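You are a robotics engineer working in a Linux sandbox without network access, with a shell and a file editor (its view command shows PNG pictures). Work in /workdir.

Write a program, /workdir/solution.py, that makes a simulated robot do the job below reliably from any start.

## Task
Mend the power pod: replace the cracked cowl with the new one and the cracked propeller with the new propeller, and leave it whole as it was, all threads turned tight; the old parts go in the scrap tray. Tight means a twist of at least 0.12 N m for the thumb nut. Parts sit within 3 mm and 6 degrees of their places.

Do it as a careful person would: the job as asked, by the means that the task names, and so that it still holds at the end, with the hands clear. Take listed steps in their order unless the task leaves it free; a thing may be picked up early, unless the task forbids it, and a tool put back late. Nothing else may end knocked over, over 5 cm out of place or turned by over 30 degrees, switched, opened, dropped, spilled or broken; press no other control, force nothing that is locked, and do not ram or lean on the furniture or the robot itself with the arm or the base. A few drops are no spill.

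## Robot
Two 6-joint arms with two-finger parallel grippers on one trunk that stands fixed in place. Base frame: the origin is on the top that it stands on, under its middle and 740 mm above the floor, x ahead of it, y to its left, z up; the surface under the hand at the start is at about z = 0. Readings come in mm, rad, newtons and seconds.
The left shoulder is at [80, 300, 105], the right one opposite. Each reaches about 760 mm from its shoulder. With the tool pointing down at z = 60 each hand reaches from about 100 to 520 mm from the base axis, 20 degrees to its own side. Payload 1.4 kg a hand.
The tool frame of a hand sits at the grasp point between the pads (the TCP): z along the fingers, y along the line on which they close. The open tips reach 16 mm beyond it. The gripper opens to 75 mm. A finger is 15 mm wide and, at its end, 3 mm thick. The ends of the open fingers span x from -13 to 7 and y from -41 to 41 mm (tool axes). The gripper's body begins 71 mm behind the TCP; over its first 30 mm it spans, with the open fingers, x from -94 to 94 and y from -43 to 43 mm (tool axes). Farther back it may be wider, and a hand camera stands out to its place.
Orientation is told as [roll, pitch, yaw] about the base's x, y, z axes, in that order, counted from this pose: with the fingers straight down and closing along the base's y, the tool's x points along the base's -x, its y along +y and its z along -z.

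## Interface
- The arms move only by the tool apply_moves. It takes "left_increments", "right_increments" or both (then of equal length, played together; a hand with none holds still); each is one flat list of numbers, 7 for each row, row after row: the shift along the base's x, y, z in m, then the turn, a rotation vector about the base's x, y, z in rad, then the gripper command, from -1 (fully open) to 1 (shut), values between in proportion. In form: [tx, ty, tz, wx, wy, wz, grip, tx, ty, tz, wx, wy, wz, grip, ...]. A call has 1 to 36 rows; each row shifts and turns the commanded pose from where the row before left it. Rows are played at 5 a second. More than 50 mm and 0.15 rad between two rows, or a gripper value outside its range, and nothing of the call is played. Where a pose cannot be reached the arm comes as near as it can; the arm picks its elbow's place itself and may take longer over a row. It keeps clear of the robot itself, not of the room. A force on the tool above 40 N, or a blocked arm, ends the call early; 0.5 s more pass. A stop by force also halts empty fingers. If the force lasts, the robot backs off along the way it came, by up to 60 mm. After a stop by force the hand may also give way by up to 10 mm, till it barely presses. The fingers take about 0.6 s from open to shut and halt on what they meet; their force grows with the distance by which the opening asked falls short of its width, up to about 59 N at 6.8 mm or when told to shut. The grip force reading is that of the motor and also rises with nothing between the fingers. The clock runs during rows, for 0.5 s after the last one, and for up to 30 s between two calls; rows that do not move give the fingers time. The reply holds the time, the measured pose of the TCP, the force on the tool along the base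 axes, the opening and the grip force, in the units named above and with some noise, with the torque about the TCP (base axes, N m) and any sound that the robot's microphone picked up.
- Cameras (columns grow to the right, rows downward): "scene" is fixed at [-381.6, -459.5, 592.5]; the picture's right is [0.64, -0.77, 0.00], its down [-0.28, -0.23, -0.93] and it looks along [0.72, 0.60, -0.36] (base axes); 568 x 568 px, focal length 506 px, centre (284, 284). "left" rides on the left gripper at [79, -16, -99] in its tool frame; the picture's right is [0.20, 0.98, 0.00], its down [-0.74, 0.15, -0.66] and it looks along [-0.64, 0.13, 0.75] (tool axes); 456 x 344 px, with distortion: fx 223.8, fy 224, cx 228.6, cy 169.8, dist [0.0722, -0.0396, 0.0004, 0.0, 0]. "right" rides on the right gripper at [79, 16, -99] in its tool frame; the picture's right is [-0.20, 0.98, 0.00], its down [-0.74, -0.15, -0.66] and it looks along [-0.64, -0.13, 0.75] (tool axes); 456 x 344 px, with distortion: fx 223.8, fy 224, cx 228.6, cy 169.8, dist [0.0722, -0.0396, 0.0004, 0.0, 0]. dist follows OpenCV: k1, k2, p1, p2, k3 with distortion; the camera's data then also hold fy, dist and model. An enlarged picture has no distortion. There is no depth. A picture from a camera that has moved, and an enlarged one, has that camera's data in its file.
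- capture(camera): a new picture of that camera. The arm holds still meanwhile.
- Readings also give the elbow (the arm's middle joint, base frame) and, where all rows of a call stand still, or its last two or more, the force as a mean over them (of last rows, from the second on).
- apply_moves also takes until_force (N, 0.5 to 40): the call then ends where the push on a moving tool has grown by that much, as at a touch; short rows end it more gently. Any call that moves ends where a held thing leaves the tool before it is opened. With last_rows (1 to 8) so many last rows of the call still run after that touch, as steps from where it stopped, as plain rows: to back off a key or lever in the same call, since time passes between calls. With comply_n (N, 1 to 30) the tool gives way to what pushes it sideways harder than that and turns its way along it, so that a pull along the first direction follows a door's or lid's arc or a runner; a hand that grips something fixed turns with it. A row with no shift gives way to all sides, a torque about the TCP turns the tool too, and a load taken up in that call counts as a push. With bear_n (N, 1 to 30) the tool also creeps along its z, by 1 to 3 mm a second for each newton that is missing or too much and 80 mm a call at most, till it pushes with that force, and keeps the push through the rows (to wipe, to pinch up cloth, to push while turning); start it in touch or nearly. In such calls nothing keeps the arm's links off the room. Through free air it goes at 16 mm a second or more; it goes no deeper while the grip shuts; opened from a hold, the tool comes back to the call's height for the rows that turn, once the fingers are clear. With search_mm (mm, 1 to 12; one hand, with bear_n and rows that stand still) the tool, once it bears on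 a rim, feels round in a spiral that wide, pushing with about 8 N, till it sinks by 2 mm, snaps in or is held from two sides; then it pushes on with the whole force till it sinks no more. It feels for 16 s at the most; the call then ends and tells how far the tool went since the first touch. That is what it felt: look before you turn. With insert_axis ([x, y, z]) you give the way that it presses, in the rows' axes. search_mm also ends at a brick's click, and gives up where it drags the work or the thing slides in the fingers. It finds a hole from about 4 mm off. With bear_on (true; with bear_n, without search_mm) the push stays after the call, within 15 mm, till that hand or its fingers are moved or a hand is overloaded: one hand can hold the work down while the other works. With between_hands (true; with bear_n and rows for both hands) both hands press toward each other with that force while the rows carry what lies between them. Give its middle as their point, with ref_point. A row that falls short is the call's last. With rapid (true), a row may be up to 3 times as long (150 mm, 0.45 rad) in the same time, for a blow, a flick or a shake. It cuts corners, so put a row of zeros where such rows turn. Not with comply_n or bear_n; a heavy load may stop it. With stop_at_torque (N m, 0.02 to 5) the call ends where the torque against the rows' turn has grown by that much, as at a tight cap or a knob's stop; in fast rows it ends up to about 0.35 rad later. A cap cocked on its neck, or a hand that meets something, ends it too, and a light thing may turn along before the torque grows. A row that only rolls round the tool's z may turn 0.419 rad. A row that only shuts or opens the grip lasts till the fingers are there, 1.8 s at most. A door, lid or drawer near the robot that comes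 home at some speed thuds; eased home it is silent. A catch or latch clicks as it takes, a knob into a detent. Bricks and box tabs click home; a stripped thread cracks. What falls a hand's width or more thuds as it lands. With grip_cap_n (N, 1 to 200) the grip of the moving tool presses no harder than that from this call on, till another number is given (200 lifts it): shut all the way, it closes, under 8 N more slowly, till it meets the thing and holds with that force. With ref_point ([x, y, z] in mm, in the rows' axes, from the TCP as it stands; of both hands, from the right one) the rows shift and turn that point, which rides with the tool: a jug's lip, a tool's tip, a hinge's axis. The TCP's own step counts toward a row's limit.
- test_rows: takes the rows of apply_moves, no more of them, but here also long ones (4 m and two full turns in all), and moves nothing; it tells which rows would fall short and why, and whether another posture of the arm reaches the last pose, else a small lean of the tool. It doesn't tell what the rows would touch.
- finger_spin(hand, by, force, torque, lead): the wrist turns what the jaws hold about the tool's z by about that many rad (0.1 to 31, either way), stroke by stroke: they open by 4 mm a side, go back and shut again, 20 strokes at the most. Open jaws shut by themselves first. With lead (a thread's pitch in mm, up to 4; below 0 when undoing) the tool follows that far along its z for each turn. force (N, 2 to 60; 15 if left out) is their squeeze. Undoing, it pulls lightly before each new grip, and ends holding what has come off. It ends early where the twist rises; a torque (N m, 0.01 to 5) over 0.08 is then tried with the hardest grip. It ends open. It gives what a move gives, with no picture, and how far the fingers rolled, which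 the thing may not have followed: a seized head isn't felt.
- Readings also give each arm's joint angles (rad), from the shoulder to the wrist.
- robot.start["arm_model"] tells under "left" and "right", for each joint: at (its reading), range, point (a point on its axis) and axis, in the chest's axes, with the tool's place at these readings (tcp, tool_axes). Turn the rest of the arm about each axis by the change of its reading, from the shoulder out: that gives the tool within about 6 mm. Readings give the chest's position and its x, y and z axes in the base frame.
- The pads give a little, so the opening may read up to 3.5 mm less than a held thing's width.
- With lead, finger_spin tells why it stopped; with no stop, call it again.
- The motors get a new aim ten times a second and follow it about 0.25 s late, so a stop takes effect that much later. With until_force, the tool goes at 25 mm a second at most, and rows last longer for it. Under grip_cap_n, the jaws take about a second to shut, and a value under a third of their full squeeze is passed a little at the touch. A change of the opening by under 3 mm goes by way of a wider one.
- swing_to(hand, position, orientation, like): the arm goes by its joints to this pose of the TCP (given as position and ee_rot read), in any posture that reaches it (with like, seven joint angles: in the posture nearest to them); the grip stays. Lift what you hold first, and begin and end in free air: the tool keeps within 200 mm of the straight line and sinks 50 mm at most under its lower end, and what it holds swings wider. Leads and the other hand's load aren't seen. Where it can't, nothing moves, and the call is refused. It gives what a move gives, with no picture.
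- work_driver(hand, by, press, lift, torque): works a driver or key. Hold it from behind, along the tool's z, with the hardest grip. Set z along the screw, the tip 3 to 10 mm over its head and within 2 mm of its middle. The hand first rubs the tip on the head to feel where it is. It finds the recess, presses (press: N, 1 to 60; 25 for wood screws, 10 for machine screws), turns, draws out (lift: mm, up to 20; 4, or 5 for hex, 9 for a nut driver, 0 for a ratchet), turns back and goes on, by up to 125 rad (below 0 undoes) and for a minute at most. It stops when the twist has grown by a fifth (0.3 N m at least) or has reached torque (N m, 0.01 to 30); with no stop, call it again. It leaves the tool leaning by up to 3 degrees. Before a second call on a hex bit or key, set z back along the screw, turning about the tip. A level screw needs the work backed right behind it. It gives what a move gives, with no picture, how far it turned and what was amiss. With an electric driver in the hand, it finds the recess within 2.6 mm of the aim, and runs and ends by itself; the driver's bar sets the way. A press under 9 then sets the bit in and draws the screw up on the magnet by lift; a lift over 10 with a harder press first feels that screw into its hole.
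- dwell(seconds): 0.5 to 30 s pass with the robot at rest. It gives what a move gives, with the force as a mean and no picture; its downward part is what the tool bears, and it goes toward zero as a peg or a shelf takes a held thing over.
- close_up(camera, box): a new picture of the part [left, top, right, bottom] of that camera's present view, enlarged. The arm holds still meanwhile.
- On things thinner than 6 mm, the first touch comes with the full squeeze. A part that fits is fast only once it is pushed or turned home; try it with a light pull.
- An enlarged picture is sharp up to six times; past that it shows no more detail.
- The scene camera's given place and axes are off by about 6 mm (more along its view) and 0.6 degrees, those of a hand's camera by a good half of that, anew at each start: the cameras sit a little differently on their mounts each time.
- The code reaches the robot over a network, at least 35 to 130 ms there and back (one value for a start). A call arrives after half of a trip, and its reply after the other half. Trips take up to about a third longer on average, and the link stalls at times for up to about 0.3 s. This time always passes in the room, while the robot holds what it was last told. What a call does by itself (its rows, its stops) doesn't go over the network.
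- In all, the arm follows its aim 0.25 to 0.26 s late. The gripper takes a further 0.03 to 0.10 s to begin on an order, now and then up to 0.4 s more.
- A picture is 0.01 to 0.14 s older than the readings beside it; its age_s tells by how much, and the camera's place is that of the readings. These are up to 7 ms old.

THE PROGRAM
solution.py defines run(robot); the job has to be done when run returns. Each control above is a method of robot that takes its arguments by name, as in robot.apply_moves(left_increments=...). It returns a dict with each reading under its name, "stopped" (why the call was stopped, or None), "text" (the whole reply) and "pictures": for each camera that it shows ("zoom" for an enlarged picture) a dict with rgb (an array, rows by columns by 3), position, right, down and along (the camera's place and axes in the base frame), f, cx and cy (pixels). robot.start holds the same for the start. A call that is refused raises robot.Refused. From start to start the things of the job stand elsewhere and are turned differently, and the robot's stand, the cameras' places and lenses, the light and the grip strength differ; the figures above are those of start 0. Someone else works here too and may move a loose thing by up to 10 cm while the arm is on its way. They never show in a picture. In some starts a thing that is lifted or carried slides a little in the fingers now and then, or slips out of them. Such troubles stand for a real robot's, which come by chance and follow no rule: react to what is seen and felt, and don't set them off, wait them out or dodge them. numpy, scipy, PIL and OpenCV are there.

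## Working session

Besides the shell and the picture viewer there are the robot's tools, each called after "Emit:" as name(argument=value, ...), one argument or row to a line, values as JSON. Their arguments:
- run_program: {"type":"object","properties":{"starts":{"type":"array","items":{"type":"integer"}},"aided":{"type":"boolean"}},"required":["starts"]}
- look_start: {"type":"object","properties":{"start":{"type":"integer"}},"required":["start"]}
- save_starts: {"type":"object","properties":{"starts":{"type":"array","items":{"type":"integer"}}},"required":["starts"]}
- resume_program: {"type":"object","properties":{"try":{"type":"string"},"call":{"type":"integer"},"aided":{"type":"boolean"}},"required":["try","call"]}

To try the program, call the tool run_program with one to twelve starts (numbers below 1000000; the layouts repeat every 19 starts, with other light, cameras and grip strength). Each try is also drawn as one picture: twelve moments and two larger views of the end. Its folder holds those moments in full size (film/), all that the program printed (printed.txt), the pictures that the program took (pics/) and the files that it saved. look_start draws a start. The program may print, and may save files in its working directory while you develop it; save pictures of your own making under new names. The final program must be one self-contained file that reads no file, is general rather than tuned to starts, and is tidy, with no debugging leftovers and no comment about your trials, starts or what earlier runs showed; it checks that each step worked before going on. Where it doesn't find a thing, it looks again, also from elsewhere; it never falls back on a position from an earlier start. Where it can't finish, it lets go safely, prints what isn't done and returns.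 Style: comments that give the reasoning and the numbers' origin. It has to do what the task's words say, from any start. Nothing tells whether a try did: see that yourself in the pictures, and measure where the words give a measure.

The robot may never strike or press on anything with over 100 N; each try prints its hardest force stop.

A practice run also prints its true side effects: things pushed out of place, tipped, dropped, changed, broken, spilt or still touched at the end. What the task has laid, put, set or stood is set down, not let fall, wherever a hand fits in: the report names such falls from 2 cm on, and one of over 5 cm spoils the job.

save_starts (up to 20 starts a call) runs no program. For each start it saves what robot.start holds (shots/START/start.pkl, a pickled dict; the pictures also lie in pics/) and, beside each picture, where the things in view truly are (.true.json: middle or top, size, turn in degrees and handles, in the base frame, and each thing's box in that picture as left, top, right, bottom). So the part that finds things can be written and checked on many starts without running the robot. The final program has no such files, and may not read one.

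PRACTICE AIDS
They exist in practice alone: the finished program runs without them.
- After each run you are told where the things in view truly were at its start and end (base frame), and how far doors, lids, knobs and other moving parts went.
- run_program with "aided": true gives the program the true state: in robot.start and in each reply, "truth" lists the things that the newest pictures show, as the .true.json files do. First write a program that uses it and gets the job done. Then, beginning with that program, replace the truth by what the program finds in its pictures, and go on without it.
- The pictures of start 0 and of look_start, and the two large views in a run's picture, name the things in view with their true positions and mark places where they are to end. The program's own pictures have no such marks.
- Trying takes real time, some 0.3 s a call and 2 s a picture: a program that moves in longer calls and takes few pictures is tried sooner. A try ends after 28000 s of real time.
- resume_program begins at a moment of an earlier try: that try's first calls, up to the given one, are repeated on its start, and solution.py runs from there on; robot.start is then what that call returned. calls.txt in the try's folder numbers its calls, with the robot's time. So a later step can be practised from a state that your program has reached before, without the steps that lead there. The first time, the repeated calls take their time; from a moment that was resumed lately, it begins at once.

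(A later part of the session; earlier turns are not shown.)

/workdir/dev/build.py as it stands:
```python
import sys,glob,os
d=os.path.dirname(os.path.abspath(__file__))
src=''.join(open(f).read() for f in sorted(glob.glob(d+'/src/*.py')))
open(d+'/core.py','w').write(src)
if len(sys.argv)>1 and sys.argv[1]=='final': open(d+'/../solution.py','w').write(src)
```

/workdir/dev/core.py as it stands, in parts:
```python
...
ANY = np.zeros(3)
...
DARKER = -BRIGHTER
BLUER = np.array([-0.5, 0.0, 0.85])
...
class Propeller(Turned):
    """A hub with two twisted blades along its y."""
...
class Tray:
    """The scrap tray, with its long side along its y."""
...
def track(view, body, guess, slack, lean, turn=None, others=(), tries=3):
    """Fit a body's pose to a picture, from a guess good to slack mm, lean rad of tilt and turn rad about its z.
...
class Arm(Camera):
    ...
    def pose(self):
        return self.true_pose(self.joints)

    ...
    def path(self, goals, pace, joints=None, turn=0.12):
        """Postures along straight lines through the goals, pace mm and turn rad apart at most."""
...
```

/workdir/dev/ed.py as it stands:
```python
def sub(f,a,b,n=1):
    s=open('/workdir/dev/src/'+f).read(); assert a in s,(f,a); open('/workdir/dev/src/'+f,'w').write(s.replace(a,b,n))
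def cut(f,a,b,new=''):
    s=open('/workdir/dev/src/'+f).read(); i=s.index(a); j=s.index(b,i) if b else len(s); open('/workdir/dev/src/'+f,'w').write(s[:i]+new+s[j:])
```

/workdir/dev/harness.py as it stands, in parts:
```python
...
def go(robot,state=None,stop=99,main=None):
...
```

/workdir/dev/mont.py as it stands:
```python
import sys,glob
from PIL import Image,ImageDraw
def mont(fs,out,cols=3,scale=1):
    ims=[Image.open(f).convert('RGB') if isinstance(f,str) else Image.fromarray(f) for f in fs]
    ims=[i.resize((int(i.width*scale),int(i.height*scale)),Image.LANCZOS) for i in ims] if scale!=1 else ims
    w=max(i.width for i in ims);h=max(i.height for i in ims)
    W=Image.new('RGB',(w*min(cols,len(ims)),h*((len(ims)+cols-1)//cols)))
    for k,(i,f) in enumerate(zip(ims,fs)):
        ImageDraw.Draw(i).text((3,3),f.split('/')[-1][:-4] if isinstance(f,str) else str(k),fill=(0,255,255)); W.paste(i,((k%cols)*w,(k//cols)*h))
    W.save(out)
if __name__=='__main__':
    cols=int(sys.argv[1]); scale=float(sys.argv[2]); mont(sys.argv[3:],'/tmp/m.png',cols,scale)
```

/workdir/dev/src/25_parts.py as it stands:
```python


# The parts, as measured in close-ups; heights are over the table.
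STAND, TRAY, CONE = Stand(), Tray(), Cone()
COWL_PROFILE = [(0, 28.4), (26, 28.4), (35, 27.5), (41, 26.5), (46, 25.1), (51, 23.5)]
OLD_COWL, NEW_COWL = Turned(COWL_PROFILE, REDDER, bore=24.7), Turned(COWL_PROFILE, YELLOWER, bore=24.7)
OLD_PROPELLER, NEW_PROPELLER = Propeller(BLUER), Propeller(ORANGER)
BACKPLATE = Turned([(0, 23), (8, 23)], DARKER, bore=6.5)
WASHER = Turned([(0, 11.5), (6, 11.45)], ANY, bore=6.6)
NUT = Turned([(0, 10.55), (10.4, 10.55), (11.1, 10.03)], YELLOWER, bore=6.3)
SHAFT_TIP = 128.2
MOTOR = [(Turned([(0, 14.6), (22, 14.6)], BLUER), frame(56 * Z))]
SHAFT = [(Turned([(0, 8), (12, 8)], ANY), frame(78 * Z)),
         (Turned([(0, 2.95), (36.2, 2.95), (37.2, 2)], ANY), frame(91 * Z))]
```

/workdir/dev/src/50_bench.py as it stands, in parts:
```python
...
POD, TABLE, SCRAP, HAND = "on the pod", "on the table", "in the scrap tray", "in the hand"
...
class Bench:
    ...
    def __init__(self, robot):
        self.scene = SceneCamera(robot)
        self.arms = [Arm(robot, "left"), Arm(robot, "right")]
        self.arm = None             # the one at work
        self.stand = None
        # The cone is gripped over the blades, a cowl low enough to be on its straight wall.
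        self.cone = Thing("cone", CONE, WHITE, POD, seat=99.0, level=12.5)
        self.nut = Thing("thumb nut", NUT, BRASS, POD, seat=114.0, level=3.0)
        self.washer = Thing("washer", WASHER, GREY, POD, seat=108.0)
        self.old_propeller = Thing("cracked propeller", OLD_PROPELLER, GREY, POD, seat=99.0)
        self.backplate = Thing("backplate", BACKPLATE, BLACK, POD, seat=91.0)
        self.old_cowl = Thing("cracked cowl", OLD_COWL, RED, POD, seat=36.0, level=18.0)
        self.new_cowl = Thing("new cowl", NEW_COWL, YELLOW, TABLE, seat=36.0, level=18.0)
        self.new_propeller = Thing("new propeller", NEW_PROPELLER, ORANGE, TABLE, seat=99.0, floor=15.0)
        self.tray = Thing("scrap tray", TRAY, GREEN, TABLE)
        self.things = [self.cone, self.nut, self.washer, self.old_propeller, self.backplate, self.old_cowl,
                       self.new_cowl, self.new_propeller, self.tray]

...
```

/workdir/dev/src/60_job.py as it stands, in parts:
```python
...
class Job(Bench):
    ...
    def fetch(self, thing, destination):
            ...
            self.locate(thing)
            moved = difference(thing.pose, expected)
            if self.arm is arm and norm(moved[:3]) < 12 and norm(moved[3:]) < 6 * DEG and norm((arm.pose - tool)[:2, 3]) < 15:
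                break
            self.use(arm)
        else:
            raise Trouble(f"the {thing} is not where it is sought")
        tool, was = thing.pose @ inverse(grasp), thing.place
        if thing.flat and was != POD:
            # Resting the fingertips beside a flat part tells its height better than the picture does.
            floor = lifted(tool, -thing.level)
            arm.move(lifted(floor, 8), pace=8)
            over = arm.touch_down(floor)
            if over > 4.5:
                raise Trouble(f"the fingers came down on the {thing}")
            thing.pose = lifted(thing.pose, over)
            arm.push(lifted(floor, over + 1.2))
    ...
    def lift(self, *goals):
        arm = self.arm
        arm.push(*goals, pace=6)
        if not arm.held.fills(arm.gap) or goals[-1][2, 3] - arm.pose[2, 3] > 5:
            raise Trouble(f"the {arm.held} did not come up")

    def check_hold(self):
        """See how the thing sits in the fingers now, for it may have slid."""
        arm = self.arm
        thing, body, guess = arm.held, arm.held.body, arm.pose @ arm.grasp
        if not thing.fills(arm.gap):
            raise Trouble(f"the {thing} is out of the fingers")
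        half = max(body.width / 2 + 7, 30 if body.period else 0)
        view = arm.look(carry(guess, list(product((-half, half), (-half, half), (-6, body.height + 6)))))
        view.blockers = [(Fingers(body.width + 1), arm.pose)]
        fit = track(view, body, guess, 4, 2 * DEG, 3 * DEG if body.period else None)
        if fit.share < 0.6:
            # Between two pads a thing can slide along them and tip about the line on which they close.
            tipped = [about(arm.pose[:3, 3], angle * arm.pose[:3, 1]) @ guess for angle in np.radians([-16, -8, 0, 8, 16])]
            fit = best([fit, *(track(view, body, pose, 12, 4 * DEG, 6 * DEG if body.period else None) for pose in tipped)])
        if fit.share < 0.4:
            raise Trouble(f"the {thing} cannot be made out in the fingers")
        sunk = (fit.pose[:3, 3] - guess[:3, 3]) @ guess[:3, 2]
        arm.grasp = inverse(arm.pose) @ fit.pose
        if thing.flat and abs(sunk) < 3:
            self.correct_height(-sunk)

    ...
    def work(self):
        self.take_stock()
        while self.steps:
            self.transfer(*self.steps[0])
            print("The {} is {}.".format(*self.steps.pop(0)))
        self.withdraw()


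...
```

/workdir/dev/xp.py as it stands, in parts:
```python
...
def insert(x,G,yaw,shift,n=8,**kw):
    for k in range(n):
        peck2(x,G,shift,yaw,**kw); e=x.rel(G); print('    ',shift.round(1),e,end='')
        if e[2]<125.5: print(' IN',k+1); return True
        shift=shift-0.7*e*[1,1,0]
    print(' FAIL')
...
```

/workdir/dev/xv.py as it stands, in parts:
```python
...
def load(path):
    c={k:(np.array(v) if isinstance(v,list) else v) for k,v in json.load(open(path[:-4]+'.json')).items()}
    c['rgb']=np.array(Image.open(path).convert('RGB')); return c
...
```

View /tmp/m.png

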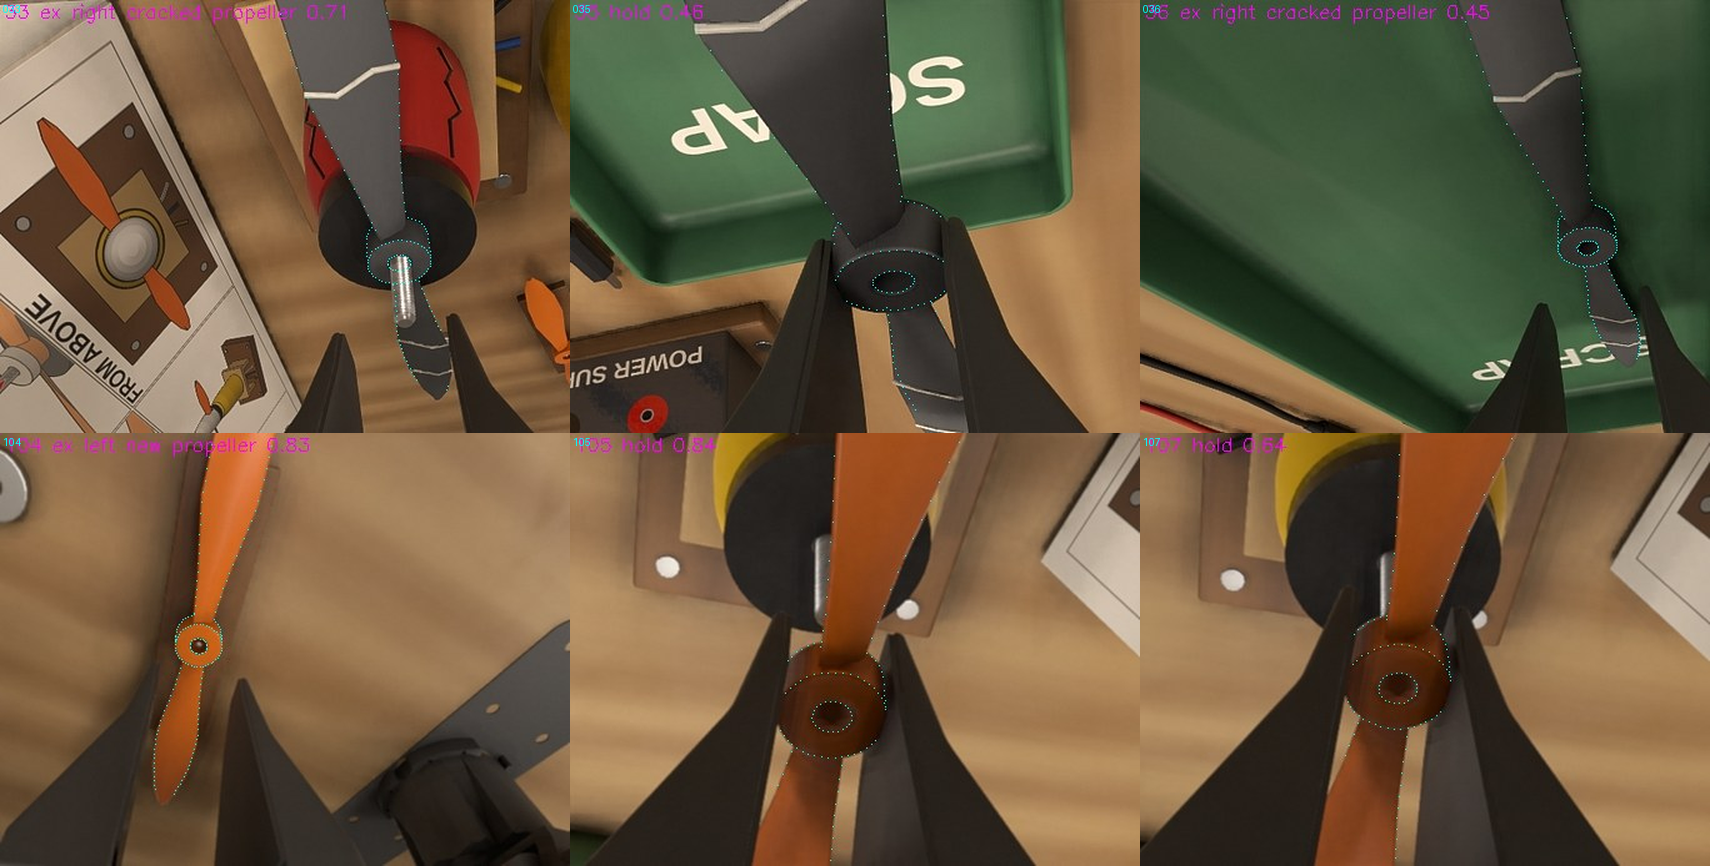

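```bash
cd /workdir; cat > /tmp/cue.py <<'E'
import sys,glob,pickle; sys.path.insert(0,'/workdir/dev')
import numpy as np, core
from core import *
from dbg import ps
for run in ('029_start5','029_start0'):
  for f in sorted(glob.glob(f'runs/{run}/fits/*.pkl')):
    tag,v,b,guess,fit,a,k=pickle.load(open(f,'rb'))
    if not(isinstance(b,Propeller) and b.cue[0]<0): continue
    v.rgb=v.rgb.astype(np.float32); out=[]
    for cue in (BLUER,ANY,DARKER):
        g=track(v,Propeller(cue),guess,*a,**k); out.append(f'{g.share:.2f}/{g.count:.0f} z{g.pose[2,3]:.0f}')
    print(run[4:],f[-7:-4],tag,out)
E
python3 /tmp/cue.py | head -70
```

```text
start5 033 ex right cracked propeller ['0.71/99 z99', '0.91/127 z99', '0.45/63 z100']
start5 035 hold ['0.46/56 z116', '0.83/104 z120', '0.85/105 z120']
start5 036 ex right cracked propeller ['0.45/81 z7', '0.87/158 z6', '0.24/42 z-8']
start5 037 ex right cracked propeller ['0.31/56 z2', '0.34/61 z0', '0.19/33 z28']
start5 038 ex right cracked propeller ['0.39/63 z-20', '0.34/52 z-5', '0.24/37 z-5']
start5 039 ex right cracked propeller ['0.26/29 z-10', '0.44/29 z-14', '0.38/30 z-18']
start5 040 ex right cracked propeller ['0.49/66 z-32', '0.49/68 z-17', '0.37/57 z-39']
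start5 041 ex scene cracked propeller ['0.29/46 z-37', '0.38/59 z-37', '0.17/25 z-31']
start5 042 ex right cracked propeller ['0.33/59 z-10', '0.42/76 z-17', '0.24/43 z36']
start5 043 ex right cracked propeller ['0.40/67 z-14', '0.41/66 z-13', '0.33/55 z-11']
start5 044 ex right cracked propeller ['0.39/67 z-36', '0.45/68 z-13', '0.34/57 z-49']
start5 045 ex right cracked propeller ['0.32/59 z1', '0.38/68 z-2', '0.18/35 z21']
start5 046 ex right cracked propeller ['0.47/79 z-45', '0.56/93 z-4', '0.30/49 z-19']
start5 047 ex right cracked propeller ['0.17/34 z47', '0.18/26 z26', '0.28/57 z-52']
start5 048 ex right cracked propeller ['0.20/32 z31', '0.29/45 z-42', '0.24/41 z-28']
start5 049 ex right cracked propeller ['0.43/41 z26', '0.48/32 z18', '0.41/53 z9']
start5 050 ex right cracked propeller ['0.20/24 z15', '0.23/36 z7', '0.14/20 z24']
start5 051 ex right cracked propeller ['0.22/26 z10', '0.20/14 z-9', '0.34/21 z-6']
start5 052 ex right cracked propeller ['0.24/31 z-14', '0.31/40 z-5', '0.31/41 z-26']
start5 053 ex right cracked propeller ['0.18/29 z-26', '0.22/35 z-30', '0.42/64 z14']
start5 054 ex right cracked propeller ['0.28/55 z-21', '0.27/49 z-19', '0.23/47 z-62']
start5 055 ex right cracked propeller ['0.22/38 z12', '0.30/54 z-4', '0.19/33 z-7']
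start5 056 ex right cracked propeller ['0.39/55 z22', '0.38/55 z35', '0.23/34 z51']
start5 057 ex right cracked propeller ['0.19/37 z12', '0.23/47 z8', '0.28/56 z-6']
start5 058 ex right cracked propeller ['0.45/65 z-33', '0.58/84 z-18', '0.45/66 z1']
start5 059 ex right cracked propeller ['0.41/70 z-47', '0.43/70 z-16', '0.32/53 z-33']
start5 060 ex right cracked propeller ['0.33/56 z18', '0.41/70 z3', '0.35/60 z26']
start5 061 ex right cracked propeller ['0.23/49 z27', '0.30/63 z-12', '0.34/71 z12']
start5 062 ex right cracked propeller ['0.26/44 z-34', '0.32/54 z-39', '0.13/22 z2']
start5 063 ex right cracked propeller ['0.35/59 z-27', '0.48/83 z-4', '0.31/54 z-14']
start5 064 ex right cracked propeller ['0.04/7 z9', '0.05/6 z13', '0.11/10 z45']
start5 065 ex right cracked propeller ['0.15/31 z23', '0.25/51 z31', '0.26/50 z-3']
start5 066 ex right cracked propeller ['0.30/54 z-53', '0.39/70 z-78', '0.35/62 z-57']
start5 067 ex right cracked propeller ['0.32/54 z9', '0.42/71 z3', '0.46/79 z-15']
start5 068 ex right cracked propeller ['0.33/53 z-1', '0.37/58 z-3', '0.36/60 z-44']
start5 069 ex left cracked propeller ['0.00/0 z4', '0.00/0 z4', '0.00/0 z4']
start5 070 ex left cracked propeller ['0.32/37 z36', '0.00/0 z4', '0.32/58 z-37']
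start5 071 ex left cracked propeller ['0.28/34 z-32', '0.41/45 z-39', '0.21/30 z-27']
start5 072 ex left cracked propeller ['0.21/13 z6', '0.19/28 z5', '0.20/29 z4']
start5 073 ex left cracked propeller ['0.27/23 z35', '0.21/28 z14', '0.24/34 z15']
start5 074 ex left cracked propeller ['0.30/49 z-28', '0.25/38 z19', '0.22/36 z-29']
start5 075 ex left cracked propeller ['0.31/19 z36', '0.35/22 z31', '0.07/3 z-8']
start5 076 ex left cracked propeller ['0.27/43 z52', '0.24/40 z-10', '0.23/37 z72']
start5 077 ex left cracked propeller ['0.26/48 z35', '0.19/36 z31', '0.20/38 z32']
start0 024 ex left cracked propeller ['0.65/86 z99', '0.85/115 z99', '0.38/52 z100']
start0 026 hold ['0.32/39 z127', '0.80/95 z126', '0.80/94 z126']
start0 027 hold ['0.33/40 z113', '0.86/101 z111', '0.86/100 z111']
```

```bash
cd /workdir/dev; cat > /tmp/e.py <<'E'
import sys; sys.path.insert(0,'/workdir/dev')
from ed import *
sub('25_parts.py','Propeller(BLUER)','Propeller(ANY)')
sub('60_job.py','goals[-1][2, 3] - arm.pose[2, 3] > 5','goals[-1][2, 3] - arm.pose[2, 3] > 12')
sub('60_job.py','if thing.flat and was != POD:','if thing.flat and was != POD and thing.floor <= Tray.FLOOR:')
sub('60_job.py','if thing.flat and abs(sunk) < 3:','if thing.flat and not body.period and abs(sunk) < 3:')
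sub('50_bench.py','TABLE, seat=99.0, floor=15.0)','TABLE, seat=99.0, level=2.5, floor=15.0)')
E
python3 /tmp/e.py; python3 build.py; cat > ../solution.py <<'E'
import sys; sys.path.insert(0,'/workdir/dev')
import harness
def run(robot):
    def main(job):
        job.new_propeller.level=2.5
        try: job.work()
        except harness.Trouble as t: print('Stopped',t)
    harness.go(robot,state='029_start5/state8',main=main)
E
```

```text
(no output)
```

Emit:
resume_program(
  try="029_start5",
  call=351,
  aided=true,
)

```text
start 5: the program ran to its end; ended at 729 s after 132 calls; force stops 0; side effects: none; picture: runs/030_start5/film.png
truly, at the start (base frame, mm): new cowl middle [229.0, 68.0, 26.0], turned -41.0 degrees; spinner backplate middle [317.0, 55.0, 95.0], turned -90.0 degrees; new propeller middle [232.0, 280.0, 20.0], turned -73.0 degrees; spinner cone middle [317.0, 55.0, 124.0], turned -90.0 degrees; cracked cowl middle [317.0, 55.0, 62.0], turned -90.0 degrees; cracked propeller middle [317.0, 55.0, 103.0], turned -90.0 degrees; black plug middle [384.0, -350.0, 6.0], turned -90.0 degrees; leaflet middle [532.0, 209.0, 133.0], turned -99.0 degrees; black plug middle [384.0, -410.0, 6.0], turned -90.0 degrees; scrap tray middle [261.0, -240.0, 15.0], turned -93.0 degrees; propeller rest middle [232.0, 280.0, 12.0], turned -73.0 degrees; black lead middle [263.0, -380.0, 3.0]; red plug middle [384.0, -465.0, 6.0], turned -90.0 degrees; red plug middle [384.0, -525.0, 6.0], turned -90.0 degrees; red lead middle [263.0, -495.0, 3.0]
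truly, at the end (base frame, mm): new cowl middle [316.0, 55.0, 62.0], turned 42.0 degrees; spinner backplate middle [317.0, 55.0, 95.0], turned -113.0 degrees; new propeller middle [317.0, 55.0, 103.0], turned 90.0 degrees; thick washer middle [316.0, 55.0, 111.0], turned -115.0 degrees; thumb nut middle [317.0, 55.0, 119.0], turned -98.0 degrees; spinner cone middle [317.0, 55.0, 124.0], turned -90.0 degrees; cracked cowl middle [320.0, -266.0, 30.0], turned -137.0 degrees; cracked propeller middle [255.0, -207.0, 9.0], turned 176.0 degrees; black lead middle [263.0, -380.0, 3.0]; propeller rest middle [232.0, 280.0, 12.0], turned -73.0 degrees; red lead middle [263.0, -495.0, 3.0]; black plug middle [384.0, -410.0, 6.0], turned -90.0 degrees; black plug middle [384.0, -350.0, 6.0], turned -90.0 degrees; red plug middle [384.0, -465.0, 6.0], turned -90.0 degrees; scrap tray middle [261.0, -240.0, 15.0], turned -93.0 degrees; red plug middle [384.0, -525.0, 6.0], turned -90.0 degrees
The new propeller is on the pod.
The washer is on the pod.
The thumb nut is on the pod.
The cone is on the pod.
```

```bash
cd /workdir; cut -c1-200 runs/030_start5/log.txt | head -150
```

```text
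[351 0s] STEP 8 new propeller on the pod real 592
[354 0s] PLAN new propeller on the pod [231.  282.7  33.2] [ -0.   -4.  106.7]
[355 485s]     mv fetch/travel 25 [231.4 284.2  64.8] [  0.   -3.2 107.1] F [ 1.3 -0.1  2.7] Tz 0.07 gap 27.0  
[356 485s]   fit 0 ex left new propeller 0.81/153 [232.3 282.6  16. ] [ 0.3  0.1 17.1] d [ 1.6 -0.8  1. ]
[356 485s]    -> [232.3 282.6  16. ] [ 0.   0.  17.1] TRUE [232.0, 280.0] z[15.0, 24.0] yaw -73.0 tilt 0
[357 487s]     mv fetch/move/push 4 [231.3 279.7  40.4] [  0.3  -4.1 106.9] F [-0.2  0.7  1.2] Tz -0.02 gap 27.0  
[358 488s]     mv fetch/move/push 3 [233.  281.   34.4] [ -0.  -4. 107.] F [-0.3  0.9  1.2] Tz 0.0 gap 27.0  
[359 489s]     mv fetch/grip 1 [232.8 280.7  34.1] [  0.1  -4.1 106.8] F [-0.9 -0.5  1.9] Tz 0.0 gap 16.8  
[360 491s]     mv fetch/lift/push 6 [232.2 280.2  60.8] [  0.3  -4.2 106.9] F [ 0.5 -0.6 -1. ] Tz 0.0 gap 16.8  
[361 499s]     mv put_on/travel 36 [317.   59.  161.9] [  0.1  -4.5 -90.6] F [-1.2  1.8  0. ] Tz -0.05 gap 16.8  
[362 499s]   fit 1 hold 0.71/83 [317.5  57.6 142.6] [  1.3  -0.1 179.7] d [ 0.5  0.8 -1.2]
[362 499s]    grasp [-0.9  0.4 19.2] [ 3.2 -0.4 89.7] room [317.5  57.6 142.6] [  1.3  -0.1 179.7] TRUE [317.0, 59.0] z[142.0, 154.0] yaw 90.0 tilt 1
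[363 499s]   fit 2 pod 0.90/207 [317.   54.5  -0.2] [  0.1  -0.  179.8] d [-0.1  0.1 -0.2]
[364 501s]     mv find_shaft/move/push 4 [316.4  54.5 152.5] [ -0.1  -3.5 -90.9] F [0.6 0.2 1.1] Tz -0.04 gap 16.8  
[365 502s]     mv put_on/find_shaft/push 2 [316.6  56.2 147. ] [ -0.1  -2.7 -90.4] F [ 1.3 -0.7 -0.4] Tz -0.02 gap 16.8  
[366 506s]     mv find_shaft/press/push 18 [317.1  54.7 139. ] [  0.8  -2.8 -90.8] F [0.1 0.3 0.3] Tz -0.03 gap 16.8  
[367 508s]     mv put_on/push 6 [317.6  55.2 121. ] [  0.5  -2.5 -90.6] F [-0.4 -0.6  0.5] Tz -0.02 gap 16.8  
[368 509s]     mv put_on/press/push 4 [317.6  55.1 117.1] [  1.   -3.  -90.6] F [ 0.1 -2.7  4.8] Tz -0.02 gap 16.8  
[369 510s]     mv put_on/release/push 3 [317.6  55.1 117.3] [  0.8  -2.8 -90.4] F [ 0.5 -0.7  1.7] Tz -0.03 gap 16.8  
[370 511s]     mv put_on/release/grip 1 [318.2  55.6 115.7] [  0.6  -2.6 -90.3] F [-2.8  3.8 -1.5] Tz -0.07 gap 26.6  
[371 513s]     mv release/move/push 5 [317.8  53.4 145.7] [  1.   -3.1 -90.4] F [-2.   1.8 -0.8] Tz -0.01 gap 26.6  
[371 513s] STEP 9 washer on the pod real 643
[371 513s] PLAN washer on the pod [319.1 270.3  17. ] [ 0.   0.  -6.5]
[372 518s]     mv fetch/travel 21 [319.1 269.4  48.4] [ 0.   0.2 -6.7] F [2.9 0.9 0.8] Tz -0.06 gap 38.7  
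[373 518s]   fit 3 ex left washer 0.90/93 [319.6 269.4   0.1] [ -0.3   0.1 156.2] d [ 0.5 -0.9 -0.1]
[373 518s]    -> [319.6 269.4   0.1] [  0.    0.  156.2] TRUE [318.0, 269.0] z[0.0, 6.0] yaw -115.0 tilt 0
[374 519s]     mv fetch/move/push 5 [320.2 270.   24.9] [ 0.   0.1 -6.7] F [0.  0.2 1.2] Tz 0.01 gap 38.7  
[375 521s]     mv fetch/touch_down/push 5 [320.1 269.9  16.5] [ 0.  -0.  -6.5] F [-1.  -0.2  4.6] Tz -0.04 gap 38.7  
[376 522s]     mv fetch/push 3 [319.4 270.   16.9] [ 0.   0.1 -6.5] F [-0.2 -0.6 -0.9] Tz -0.04 gap 38.7  
[377 523s]     mv fetch/grip 1 [319.5 270.2  16.9] [ 0.1  0.1 -6.6] F [-0.1 -0.2  0.9] Tz -0.04 gap 20.2  
[378 525s]     mv fetch/lift/push 6 [318.8 270.2  42.8] [ 0.1  0.5 -6.6] F [ 0.9 -0.4 -0.7] Tz -0.01 gap 20.2  
[379 529s]     mv put_on/travel 18 [318.1  55.1 162.1] [-2.  -2.2 -3.6] F [-2.8  3.  -2.3] Tz -0.01 gap 20.1  
[380 529s]   fit 4 hold 0.83/75 [319.7  54.9 145.5] [  0.9   3.6 159.2] d [ 0.7  0.4 -1. ]
[380 529s]    grasp [ 0.1  0.1 16. ] [   0.4    0.8 -162.7] room [319.   54.8 146.5] [  0.9   3.6 159.2] TRUE [319.0, 56.0] z[145.0, 153.0] yaw -114.0 tilt 3
[381 529s]   fit 5 pod 0.86/248 [317.3  54.2  -0.1] [ -0.1   0.1 179.7] d [ 0.2 -0.2 -0.1]
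[382 531s]     mv find_shaft/move/push 4 [317.9  55.2 146. ] [ 0.1  1.1 -3.6] F [-1.8  0.8 -1.7] Tz -0.02 gap 20.1  
[383 532s]     mv put_on/find_shaft/push 2 [317.2  54.5 146. ] [ 0.1  1.1 -3.7] F [-0.2  1.1  0.3] Tz -0.02 gap 20.1  
[384 536s]     mv find_shaft/press/push 18 [317.4  53.8 133.7] [ 0.5  0.8 -4. ] F [ 0.9 -2.1  1.7] Tz 0.0 gap 20.1  
[385 537s]     mv put_on/push 4 [317.   54.  125.8] [ 0.5  0.8 -3.9] F [ 2.2 -1.5  0.9] Tz -0.02 gap 20.1  
[386 539s]     mv put_on/press/push 4 [316.7  53.4 124.6] [ 0.   0.2 -4. ] F [ 3.3 -2.8  5.3] Tz 0.01 gap 20.1  
[387 540s]     mv put_on/release/push 3 [316.1  53.  125.1] [ 0.1 -0.1 -4.3] F [-0.2 -0.8  0.3] Tz -0.03 gap 20.1  
[388 541s]     mv put_on/release/grip 1 [315.7  52.9 124.9] [ 0.2 -0.  -4.3] F [ 1.2 -0.4  1. ] Tz -0.02 gap 34.0  
[389 542s]     mv release/move/push 5 [316.5  52.1 154. ] [-0.1 -0.4 -4.3] F [-1.6  1.9 -1.2] Tz 0.01 gap 34.0  
[389 542s] STEP 10 thumb nut on the pod real 689
[390 542s] PLAN thumb nut on the pod [197.  140.   18.7] [  0.    0.  -49.4]
[391 546s]     mv fetch/travel 16 [195.9 142.2  49.3] [  0.2   0.4 -48.8] F [-3.3  3.3 -0.8] Tz 0.01 gap 37.3  
[392 546s]   fit 6 ex left thumb nut 0.72/75 [199.  140.7   0.2] [ 0.  -0.  74.8] d [ 2.   0.6 -0.2]
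[392 546s]    -> [199.  140.7   0.2] [ 0.   0.  74.8] TRUE [198.0, 141.0] z[0.0, 11.0] yaw -166.0 tilt 0
[393 548s]     mv fetch/move/push 5 [200.6 137.8  24.4] [  0.1  -0.  -49.6] F [-0.3  0.3  1.4] Tz 0.0 gap 37.3  
[394 550s]     mv fetch/touch_down/push 5 [200.4 137.8  17.5] [  0.1  -0.  -49.6] F [-0.3 -0.8  5.4] Tz -0.01 gap 37.3  
[395 551s]     mv fetch/push 3 [200.3 138.   18. ] [  0.1   0.1 -49.6] F [-0.5  1.2  0.4] Tz 0.01 gap 37.3  
[396 552s]     mv fetch/grip 1 [199.9 137.7  18. ] [  0.1   0.1 -49.8] F [-0.8  0.6 -0.7] Tz 0.01 gap 18.9  
[397 554s]     mv fetch/lift/push 6 [201.9 135.9  45.5] [  0.1   0.4 -49.8] F [ 2.1 -3.5 -1.9] Tz 0.03 gap 18.9  
[398 558s]     mv put_on/travel 18 [318.6  53.4 159.3] [-0.3 -0.1 15.6] F [-1.6  1.9 -0.5] Tz -0.03 gap 18.9  
[399 558s]   fit 7 hold 0.59/57 [318.3  53.9 141.5] [ -2.    1.6 140.2] d [ 2.4  1.3 -1.9]
[399 558s]    grasp [ 2.3  0.3 16.1] [   2.     1.3 -124.4] room [317.2  53.3 143.4] [ -2.    1.6 140.2] TRUE [316.0, 53.0] z[143.0, 154.0] yaw -99.0 tilt 1
[400 558s]   fit 8 pod 0.80/238 [317.7  55.4  -0. ] [ -0.1   0.2 179.8] d [ 0.6  0.9 -0. ]
[401 560s]     mv find_shaft/move/push 4 [319.4  56.2 147.9] [ 0.5  2.2 16.6] F [-6.2  4.1 -4.1] Tz 0.06 gap 18.9  
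[402 561s]     mv put_on/find_shaft/push 2 [320.1  54.6 146.4] [ 0.1  2.4 16.6] F [-6.9  3.8 -3.1] Tz 0.05 gap 18.9  
[403 565s]     mv find_shaft/press/push 18 [320.8  54.5 137.1] [-0.3  2.4 15.9] F [ 3.  -3.8  2.8] Tz -0.1 gap 19.0  
[404 566s]     mv put_on/press/push 3 [320.9  55.1 136.6] [-0.4  2.3 16.4] F [ 3.6 -2.3  6.7] Tz -0.04 gap 18.7  
[405 568s]     mv put_on/release/push 3 [320.7  55.3 136.8] [-0.3  2.4 16.4] F [-2.9  1.  -1.2] Tz 0.01 gap 18.7  
[406 568s]     mv put_on/release/grip 1 [321.3  55.1 136.8] [-0.5  2.5 16.4] F [ 0.6 -0.5  0.5] Tz 0.03 gap 32.0  
[407 570s]     mv release/move/push 4 [322.   53.8 161.9] [-2.4  1.4 16.3] F [ 4.7 -3.9  1.6] Tz 0.05 gap 32.0  
[407 570s] STROKE [100.   0.]
[408 573s]     mv tighten/go_to_nut/travel 14 [314.5  55.3 160.6] [ -0.3  -3.  -43.5] F [-3.6  5.3 -3.6] Tz 0.04 gap 36.7  
[409 573s]   fit 9 pod 0.61/260 [316.2  53.5   0.3] [  0.1  -0.1 179.7] d [-0.9 -0.9  0.3]
[410 575s]     mv go_to_nut/move/push 6 [318.1  53.3 136.3] [ -0.    0.3 -43.9] F [-0.7 -0.1  0.6] Tz -0.04 gap 36.7  
[411 578s]     mv tighten/go_to_nut 13 [319.5  53.6 132.5] [ 0.5  0.4 56.1] F [ 3.9 -2.8  1.3] Tz -0.09 gap 36.7  
[412 580s]     mv tighten/move/push 2 [316.3  54.4 133.8] [-0.1  0.3 56.3] F [ 0.6 -0.2  1.2] Tz -0.02 gap 36.7  
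[413 581s]     mv tighten/grip 1 [317.1  53.5 133.8] [-0.6  0.2 56.3] F [ 2.3 -1.5  0.9] Tz 0.0 gap 19.3  
[414 585s]     mv tighten 11 [317.3  53.4 134. ] [  -0.4   -0.2 -143.4] F [0.3 0.8 0.2] Tz 0.02 gap 18.9  
[415 588s]     mv tighten 11 [316.   54.4 134.2] [ 0.3  0.2 56.2] F [ 4.5 -4.4  2.5] Tz -0.03 gap 37.0  
[416 588s]     mv tighten/move/push 2 [316.   53.9 132.1] [-0.2  0.1 56.3] F [ 2.3 -1.1  1. ] Tz 0.01 gap 37.0  
[417 590s]     mv tighten/grip 1 [317.2  53.4 132.7] [-0.7  0.  56.2] F [ 1.3 -1.8 -0.1] Tz -0.01 gap 20.2  
[418 594s]     mv tighten 11 [318.6  54.  132.5] [  -0.8   -0.2 -143.3] F [ 2.4 -2.5  2.4] Tz 0.02 gap 20.2  
[419 596s]     mv tighten 11 [315.8  54.1 133.2] [-0.1  0.1 56. ] F [ 4.2 -5.7  2.6] Tz -0.05 gap 37.3  
[420 597s]     mv tighten/move/push 2 [316.5  54.8 133. ] [-0.2 -0.  56.2] F [-0.1 -0.8 -0.7] Tz 0.02 gap 37.3  
[421 598s]     mv tighten/grip 1 [318.4  54.  132.9] [-0.6 -0.2 56.6] F [ 0.3 -0.3 -0.2] Tz -0.01 gap 19.3  
[422 603s]     mv tighten 11 [318.5  54.4 132.5] [  -1.1   -0.5 -142.5] F [ 2.  -2.   0.7] Tz 0.05 gap 19.4  
[423 606s]     mv tighten 11 [317.9  54.2 133.2] [-0.2 -0.  56.5] F [ 1.9 -1.5  1.6] Tz -0.04 gap 37.6  
[424 607s]     mv tighten/move/push 2 [317.8  54.2 132.7] [-0.2 -0.  56.3] F [ 2.1 -1.6  0.4] Tz -0.03 gap 37.6  
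[425 608s]     mv tighten/grip 1 [317.8  54.2 132.2] [-0.2 -0.  56.3] F [ 2.8 -2.8  1.2] Tz -0.03 gap 19.9  
[426 612s]     mv tighten 11 [317.9  53.8 132.4] [  -0.7   -0.8 -143. ] F [ 0.7 -1.5  1.2] Tz -0.03 gap 19.9  
[427 615s]     mv tighten 11 [316.6  54.7 132.5] [ 0.   0.1 56.3] F [-1.1  0.3 -0.7] Tz -0.08 gap 36.9  
[428 616s]     mv tighten/move/push 2 [316.6  54.7 132.5] [ 0.  -0.  56.3] F [ 1.2 -0.3 -0.9] Tz 0.03 gap 36.9  
[429 617s]     mv tighten/grip 1 [317.5  53.6 132.5] [-0.4 -0.1 56.5] F [ 0.7 -0.2 -1.1] Tz 0.04 gap 20.1  
[430 621s]     mv tighten 11 [318.   54.  132.7] [  -0.8   -0.6 -143.2] F [ 2.3 -0.9  2.1] Tz -0.03 gap 20.0  
[431 624s]     mv tighten 11 [317.3  53.7 133.3] [-0.2 -0.1 56.3] F [ 2.9 -2.9  3.2] Tz -0.04 gap 37.1  
[432 625s]     mv tighten/move/push 2 [316.7  55.5 132.9] [ 0.1 -0.2 56.3] F [-5.9  4.4 -4.3] Tz -0.04 gap 37.1  
[433 626s]     mv tighten/grip 1 [318.7  55.3 133.1] [-0.4 -0.  56.4] F [ 1.5 -0.2 -0.3] Tz -0.03 gap 19.5  
[434 629s]     mv tighten 11 [317.5  53.8 133.7] [  -0.1   -0.7 -142.9] F [ 2.5 -1.7  1.5] Tz -0.01 gap 19.4  
[435 632s]     mv tighten 11 [316.6  54.7 132.6] [ 0.1 -0.  56.3] F [ 6.  -5.7  3.5] Tz -0.07 gap 37.1  
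[436 633s]     mv tighten/move/push 2 [317.   55.7 132.1] [ 0.2 -0.1 56.5] F [ 1.3 -0.7 -0.6] Tz -0.02 gap 37.1  
[437 634s]     mv tighten/grip 1 [318.1  54.4 132.2] [-0.2  0.1 56.4] F [ 0.3 -0.2  0.4] Tz 0.0 gap 20.6  
[438 638s]     mv tighten 11 [318.1  54.4 132.1] [  -0.8   -0.5 -143.1] F [ 1.5 -2.6  1.6] Tz 0.05 gap 20.6  
[439 641s]     mv tighten 11 [315.9  54.5 133.3] [ 0.   0.2 56.4] F [-5.5  3.7 -4.2] Tz -0.02 gap 37.2  
[440 642s]     mv tighten/move/push 2 [317.2  54.5 134.8] [-0.2 -0.3 56.3] F [-5.3  5.  -5. ] Tz -0.09 gap 37.2  
[441 643s]     mv tighten/grip 1 [318.4  54.4 135.3] [-0.5 -0.2 56.3] F [ 1.9 -1.4  1.3] Tz -0.01 gap 19.4  
[442 647s]     mv tighten 11 [317.6  53.7 135.2] [  -0.2   -0.9 -143.2] F [ 2.2 -2.5  2.7] Tz 0.03 gap 18.9  
[443 650s]     mv tighten 11 [317.4  54.7 133. ] [ 0.1 -0.2 56.1] F [ 4.  -3.3  0.8] Tz -0.09 gap 36.8  
[444 651s]     mv tighten/move/push 2 [318.1  54.6 133.6] [-0.1 -0.2 56.3] F [ 1.  -0.8  0.3] Tz -0.03 gap 36.8  
[445 652s]     mv tighten/grip 1 [318.3  54.5 133.4] [-0.3 -0.2 56.7] F [ 0.9 -1.7  0.3] Tz -0.05 gap 20.3  
[446 655s]     mv tighten 11 [318.1  53.8 133.4] [  -0.8   -0.6 -143.2] F [ 1.6 -1.2  1.3] Tz 0.05 gap 20.3  
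[447 658s]     mv tighten 11 [317.1  53.1 133.9] [-0.1  0.1 56.6] F [ 2.8 -2.5  2.6] Tz -0.07 gap 37.0  
[448 659s]     mv tighten/move/push 2 [317.2  54.3 132.4] [-0.2  0.1 56.6] F [ 1.1 -2.2  1.6] Tz 0.04 gap 37.0  
[449 660s]     mv tighten/grip 1 [318.   54.1 132.4] [-0.4 -0.  56.6] F [ 1.8 -1.7  0.7] Tz 0.02 gap 19.4  
[450 670s]     mv tighten 33 [318.2  55.4 132. ] [  -0.7   -0.6 -142.8] F [-1.1  1.1  1.2] Tz 0.09 gap 19.2  
[451 673s]     mv tighten 11 [317.4  55.2 133.3] [-0.1 -0.2 56.2] F [-2.4  3.2 -2.2] Tz -0.08 gap 37.2  
[452 674s]     mv tighten/move/push 2 [317.4  55.9 132.5] [-0.  -0.1 56.5] F [ 2.  -2.   1.2] Tz -0.02 gap 37.2  
[453 675s]     mv tighten/grip 1 [318.5  55.  132.5] [-0.4 -0.1 56.5] F [ 0.5 -0.2 -0.5] Tz -0.05 gap 20.5  
[454 683s]     mv tighten 33 [317.2  53.2 132.2] [  -0.6   -0.8 -100.6] F [-0.2  2.4 -0.7] Tz -0.14 gap 20.5 stopped in row 26 (left hand): the torque grew by the amount asked; the commanded pose is n
[455 684s]     mv tighten/snug/push 2 [317.   52.8 132.5] [  -0.5   -0.8 -101. ] F [ 1.4 -0.9  2. ] Tz 0.07 gap 20.5  
[456 685s]     mv tighten/snug/push 2 [317.2  53.1 132.1] [  -0.6   -0.7 -101.6] F [ 1.8 -2.8  2.7] Tz 0.2 gap 20.5  
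[457 686s]     mv tighten/snug/push 2 [317.3  53.4 132.9] [  -0.5   -0.8 -103. ] F [ 1.6 -2.7  2.2] Tz 0.19 gap 20.5  
[458 687s]     mv tighten/snug/push 2 [317.1  53.4 132. ] [  -0.7   -0.7 -104.6] F [-0.2  2.6 -0.1] Tz 0.11 gap 20.5  
[459 688s]     mv tighten/snug/push 2 [317.1  53.1 132.5] [  -0.5   -0.9 -105.8] F [ 2.  -2.1  2.8] Tz 0.21 gap 20.4  
[460 689s]     mv tighten/snug/push 2 [317.4  52.9 132.1] [  -0.5   -0.9 -106.2] F [ 2.2 -3.4  3.2] Tz 0.32 gap 20.4  
[461 690s]     mv tighten/snug/push 2 [316.7  53.6 132.4] [  -0.7   -1.  -107.4] F [-4.6  3.5 -0.2] Tz 0.55 gap 20.4  
[462 691s]     mv tighten/push 2 [317.   53.5 132.3] [  -0.7   -0.9 -107. ] F [ 4.6 -2.9  1.7] Tz -0.16 gap 20.4  
[463 693s]     mv tighten 5 [317.1  53.9 133.8] [ -0.    0.2 -43.5] F [-4.9  3.6 -1.7] Tz -0.08 gap 37.3  
[464 694s]     mv tighten/move/push 5 [317.8  53.5 158.1] [  0.   -2.4 -43.5] F [-1.4  0.8 -0.4] Tz -0.01 gap 37.3  
[464 694s] STEP 11 cone on the pod real 899
[465 694s] PLAN cone on the pod [131.9 103.6  28.9] [  0.    0.  -69.9]
[466 698s]     mv fetch/travel 15 [131.6 106.4  82.6] [  0.1  -0.2 -69.8] F [-0.8  0.8  0.7] Tz 0.03 gap 62.2  
[467 698s]   fit 10 ex left cone 0.92/77 [133.8 104.3   2.7] [   0.    -0.3 -127.3] d [2.  0.8 1.6]
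[467 698s]    -> [133.8 104.3   2.7] [ 0.   0.  52.7] TRUE [133.0, 105.0] z[0.0, 50.0] yaw 143.0 tilt 0
[468 700s]     mv fetch/move/push 7 [133.9 101.8  37.2] [ -0.   -0.  -70.2] F [-0.6  0.4  0.4] Tz -0.01 gap 62.2  
[469 702s]     mv fetch/move/push 3 [134.4 105.   29.7] [ -0.    0.3 -69.8] F [-1.2 -0.3  2.5] Tz 0.03 gap 62.2  
[470 703s]     mv fetch/grip 1 [133.6 105.8  28.6] [ -0.1   0.4 -69.9] F [0.6 0.7 0.8] Tz -0.01 gap 44.2  
[471 706s]     mv fetch/lift/push 9 [133.8 107.1  71.5] [ -0.    0.8 -69.9] F [ 0.  -1.1 -0.9] Tz -0.05 gap 44.2  
[472 711s]     mv put_on/travel 26 [315.5  52.9 170.9] [-0.6  0.5 57.2] F [-0.9 -0.5  1. ] Tz -0.03 gap 44.2  
[473 711s]   fit 11 hold 0.72/64 [317.5  55.1 144.4] [   2.5    1.2 -179.5] d [ 1.   1.2 -0.6]
[473 711s]    grasp [-2.4  0.1 26.1] [  -1.7    1.  -123.3] room [317.5  55.1 144.4] [   2.5    1.2 -179.5] TRUE [314.0, 55.0] z[143.0, 196.0] yaw -90.0 tilt 2
[474 711s]   fit 12 pod 0.85/194 [318.4  56.   -0.6] [ -0.2  -0.2 179.8] d [ 1.3  1.6 -0.6]
[475 713s]     mv find_shaft/move/push 4 [316.7  51.6 158. ] [ 1.7 -0.9 56.6] F [ 0.3  1.4 -1.6] Tz -0.03 gap 44.2  
[476 714s]     mv put_on/find_shaft/push 2 [315.8  51.5 157. ] [ 1.8 -0.9 56.5] F [ 1.1 -0.9  0.6] Tz 0.04 gap 44.2  
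[477 718s]     mv find_shaft/press/push 18 [315.3  52.  142.5] [ 2.7 -1.5 55.9] F [ 3.1 -3.8  2. ] Tz -0.09 gap 44.2  
[478 720s]     mv put_on/push 6 [316.   51.5 127.3] [ 2.3 -1.2 56.1] F [ 1.2 -1.9  0.9] Tz 0.0 gap 44.2  
[479 721s]     mv put_on/press/push 4 [315.2  50.6 125.5] [ 1.7 -1.  56. ] F [ 1.7 -1.4  6.1] Tz -0.04 gap 44.2  {'heard': 'snap'}
[480 722s]     mv put_on/release/push 3 [314.5  50.3 125.6] [ 1.8 -1.1 55.8] F [-2.6  2.4 -2.2] Tz -0.06 gap 44.2  
[481 723s]     mv put_on/release/grip 1 [315.   50.8 125.6] [ 1.9 -1.  55.9] F [-2.   1.6 -2.1] Tz -0.02 gap 58.1  
[482 725s]     mv release/move/push 7 [315.9  50.2 170.4] [-0.4 -1.  56.1] F [-1.1  0.6 -1.3] Tz -0.02 gap 58.1  
[483 729s]     mv withdraw/travel 17 [249.6 387.  196.2] [-0.  -4.8 25. ] F [0.6 0.3 0.7] Tz 0.02 gap 74.7  
[483 729s] END real 950
```

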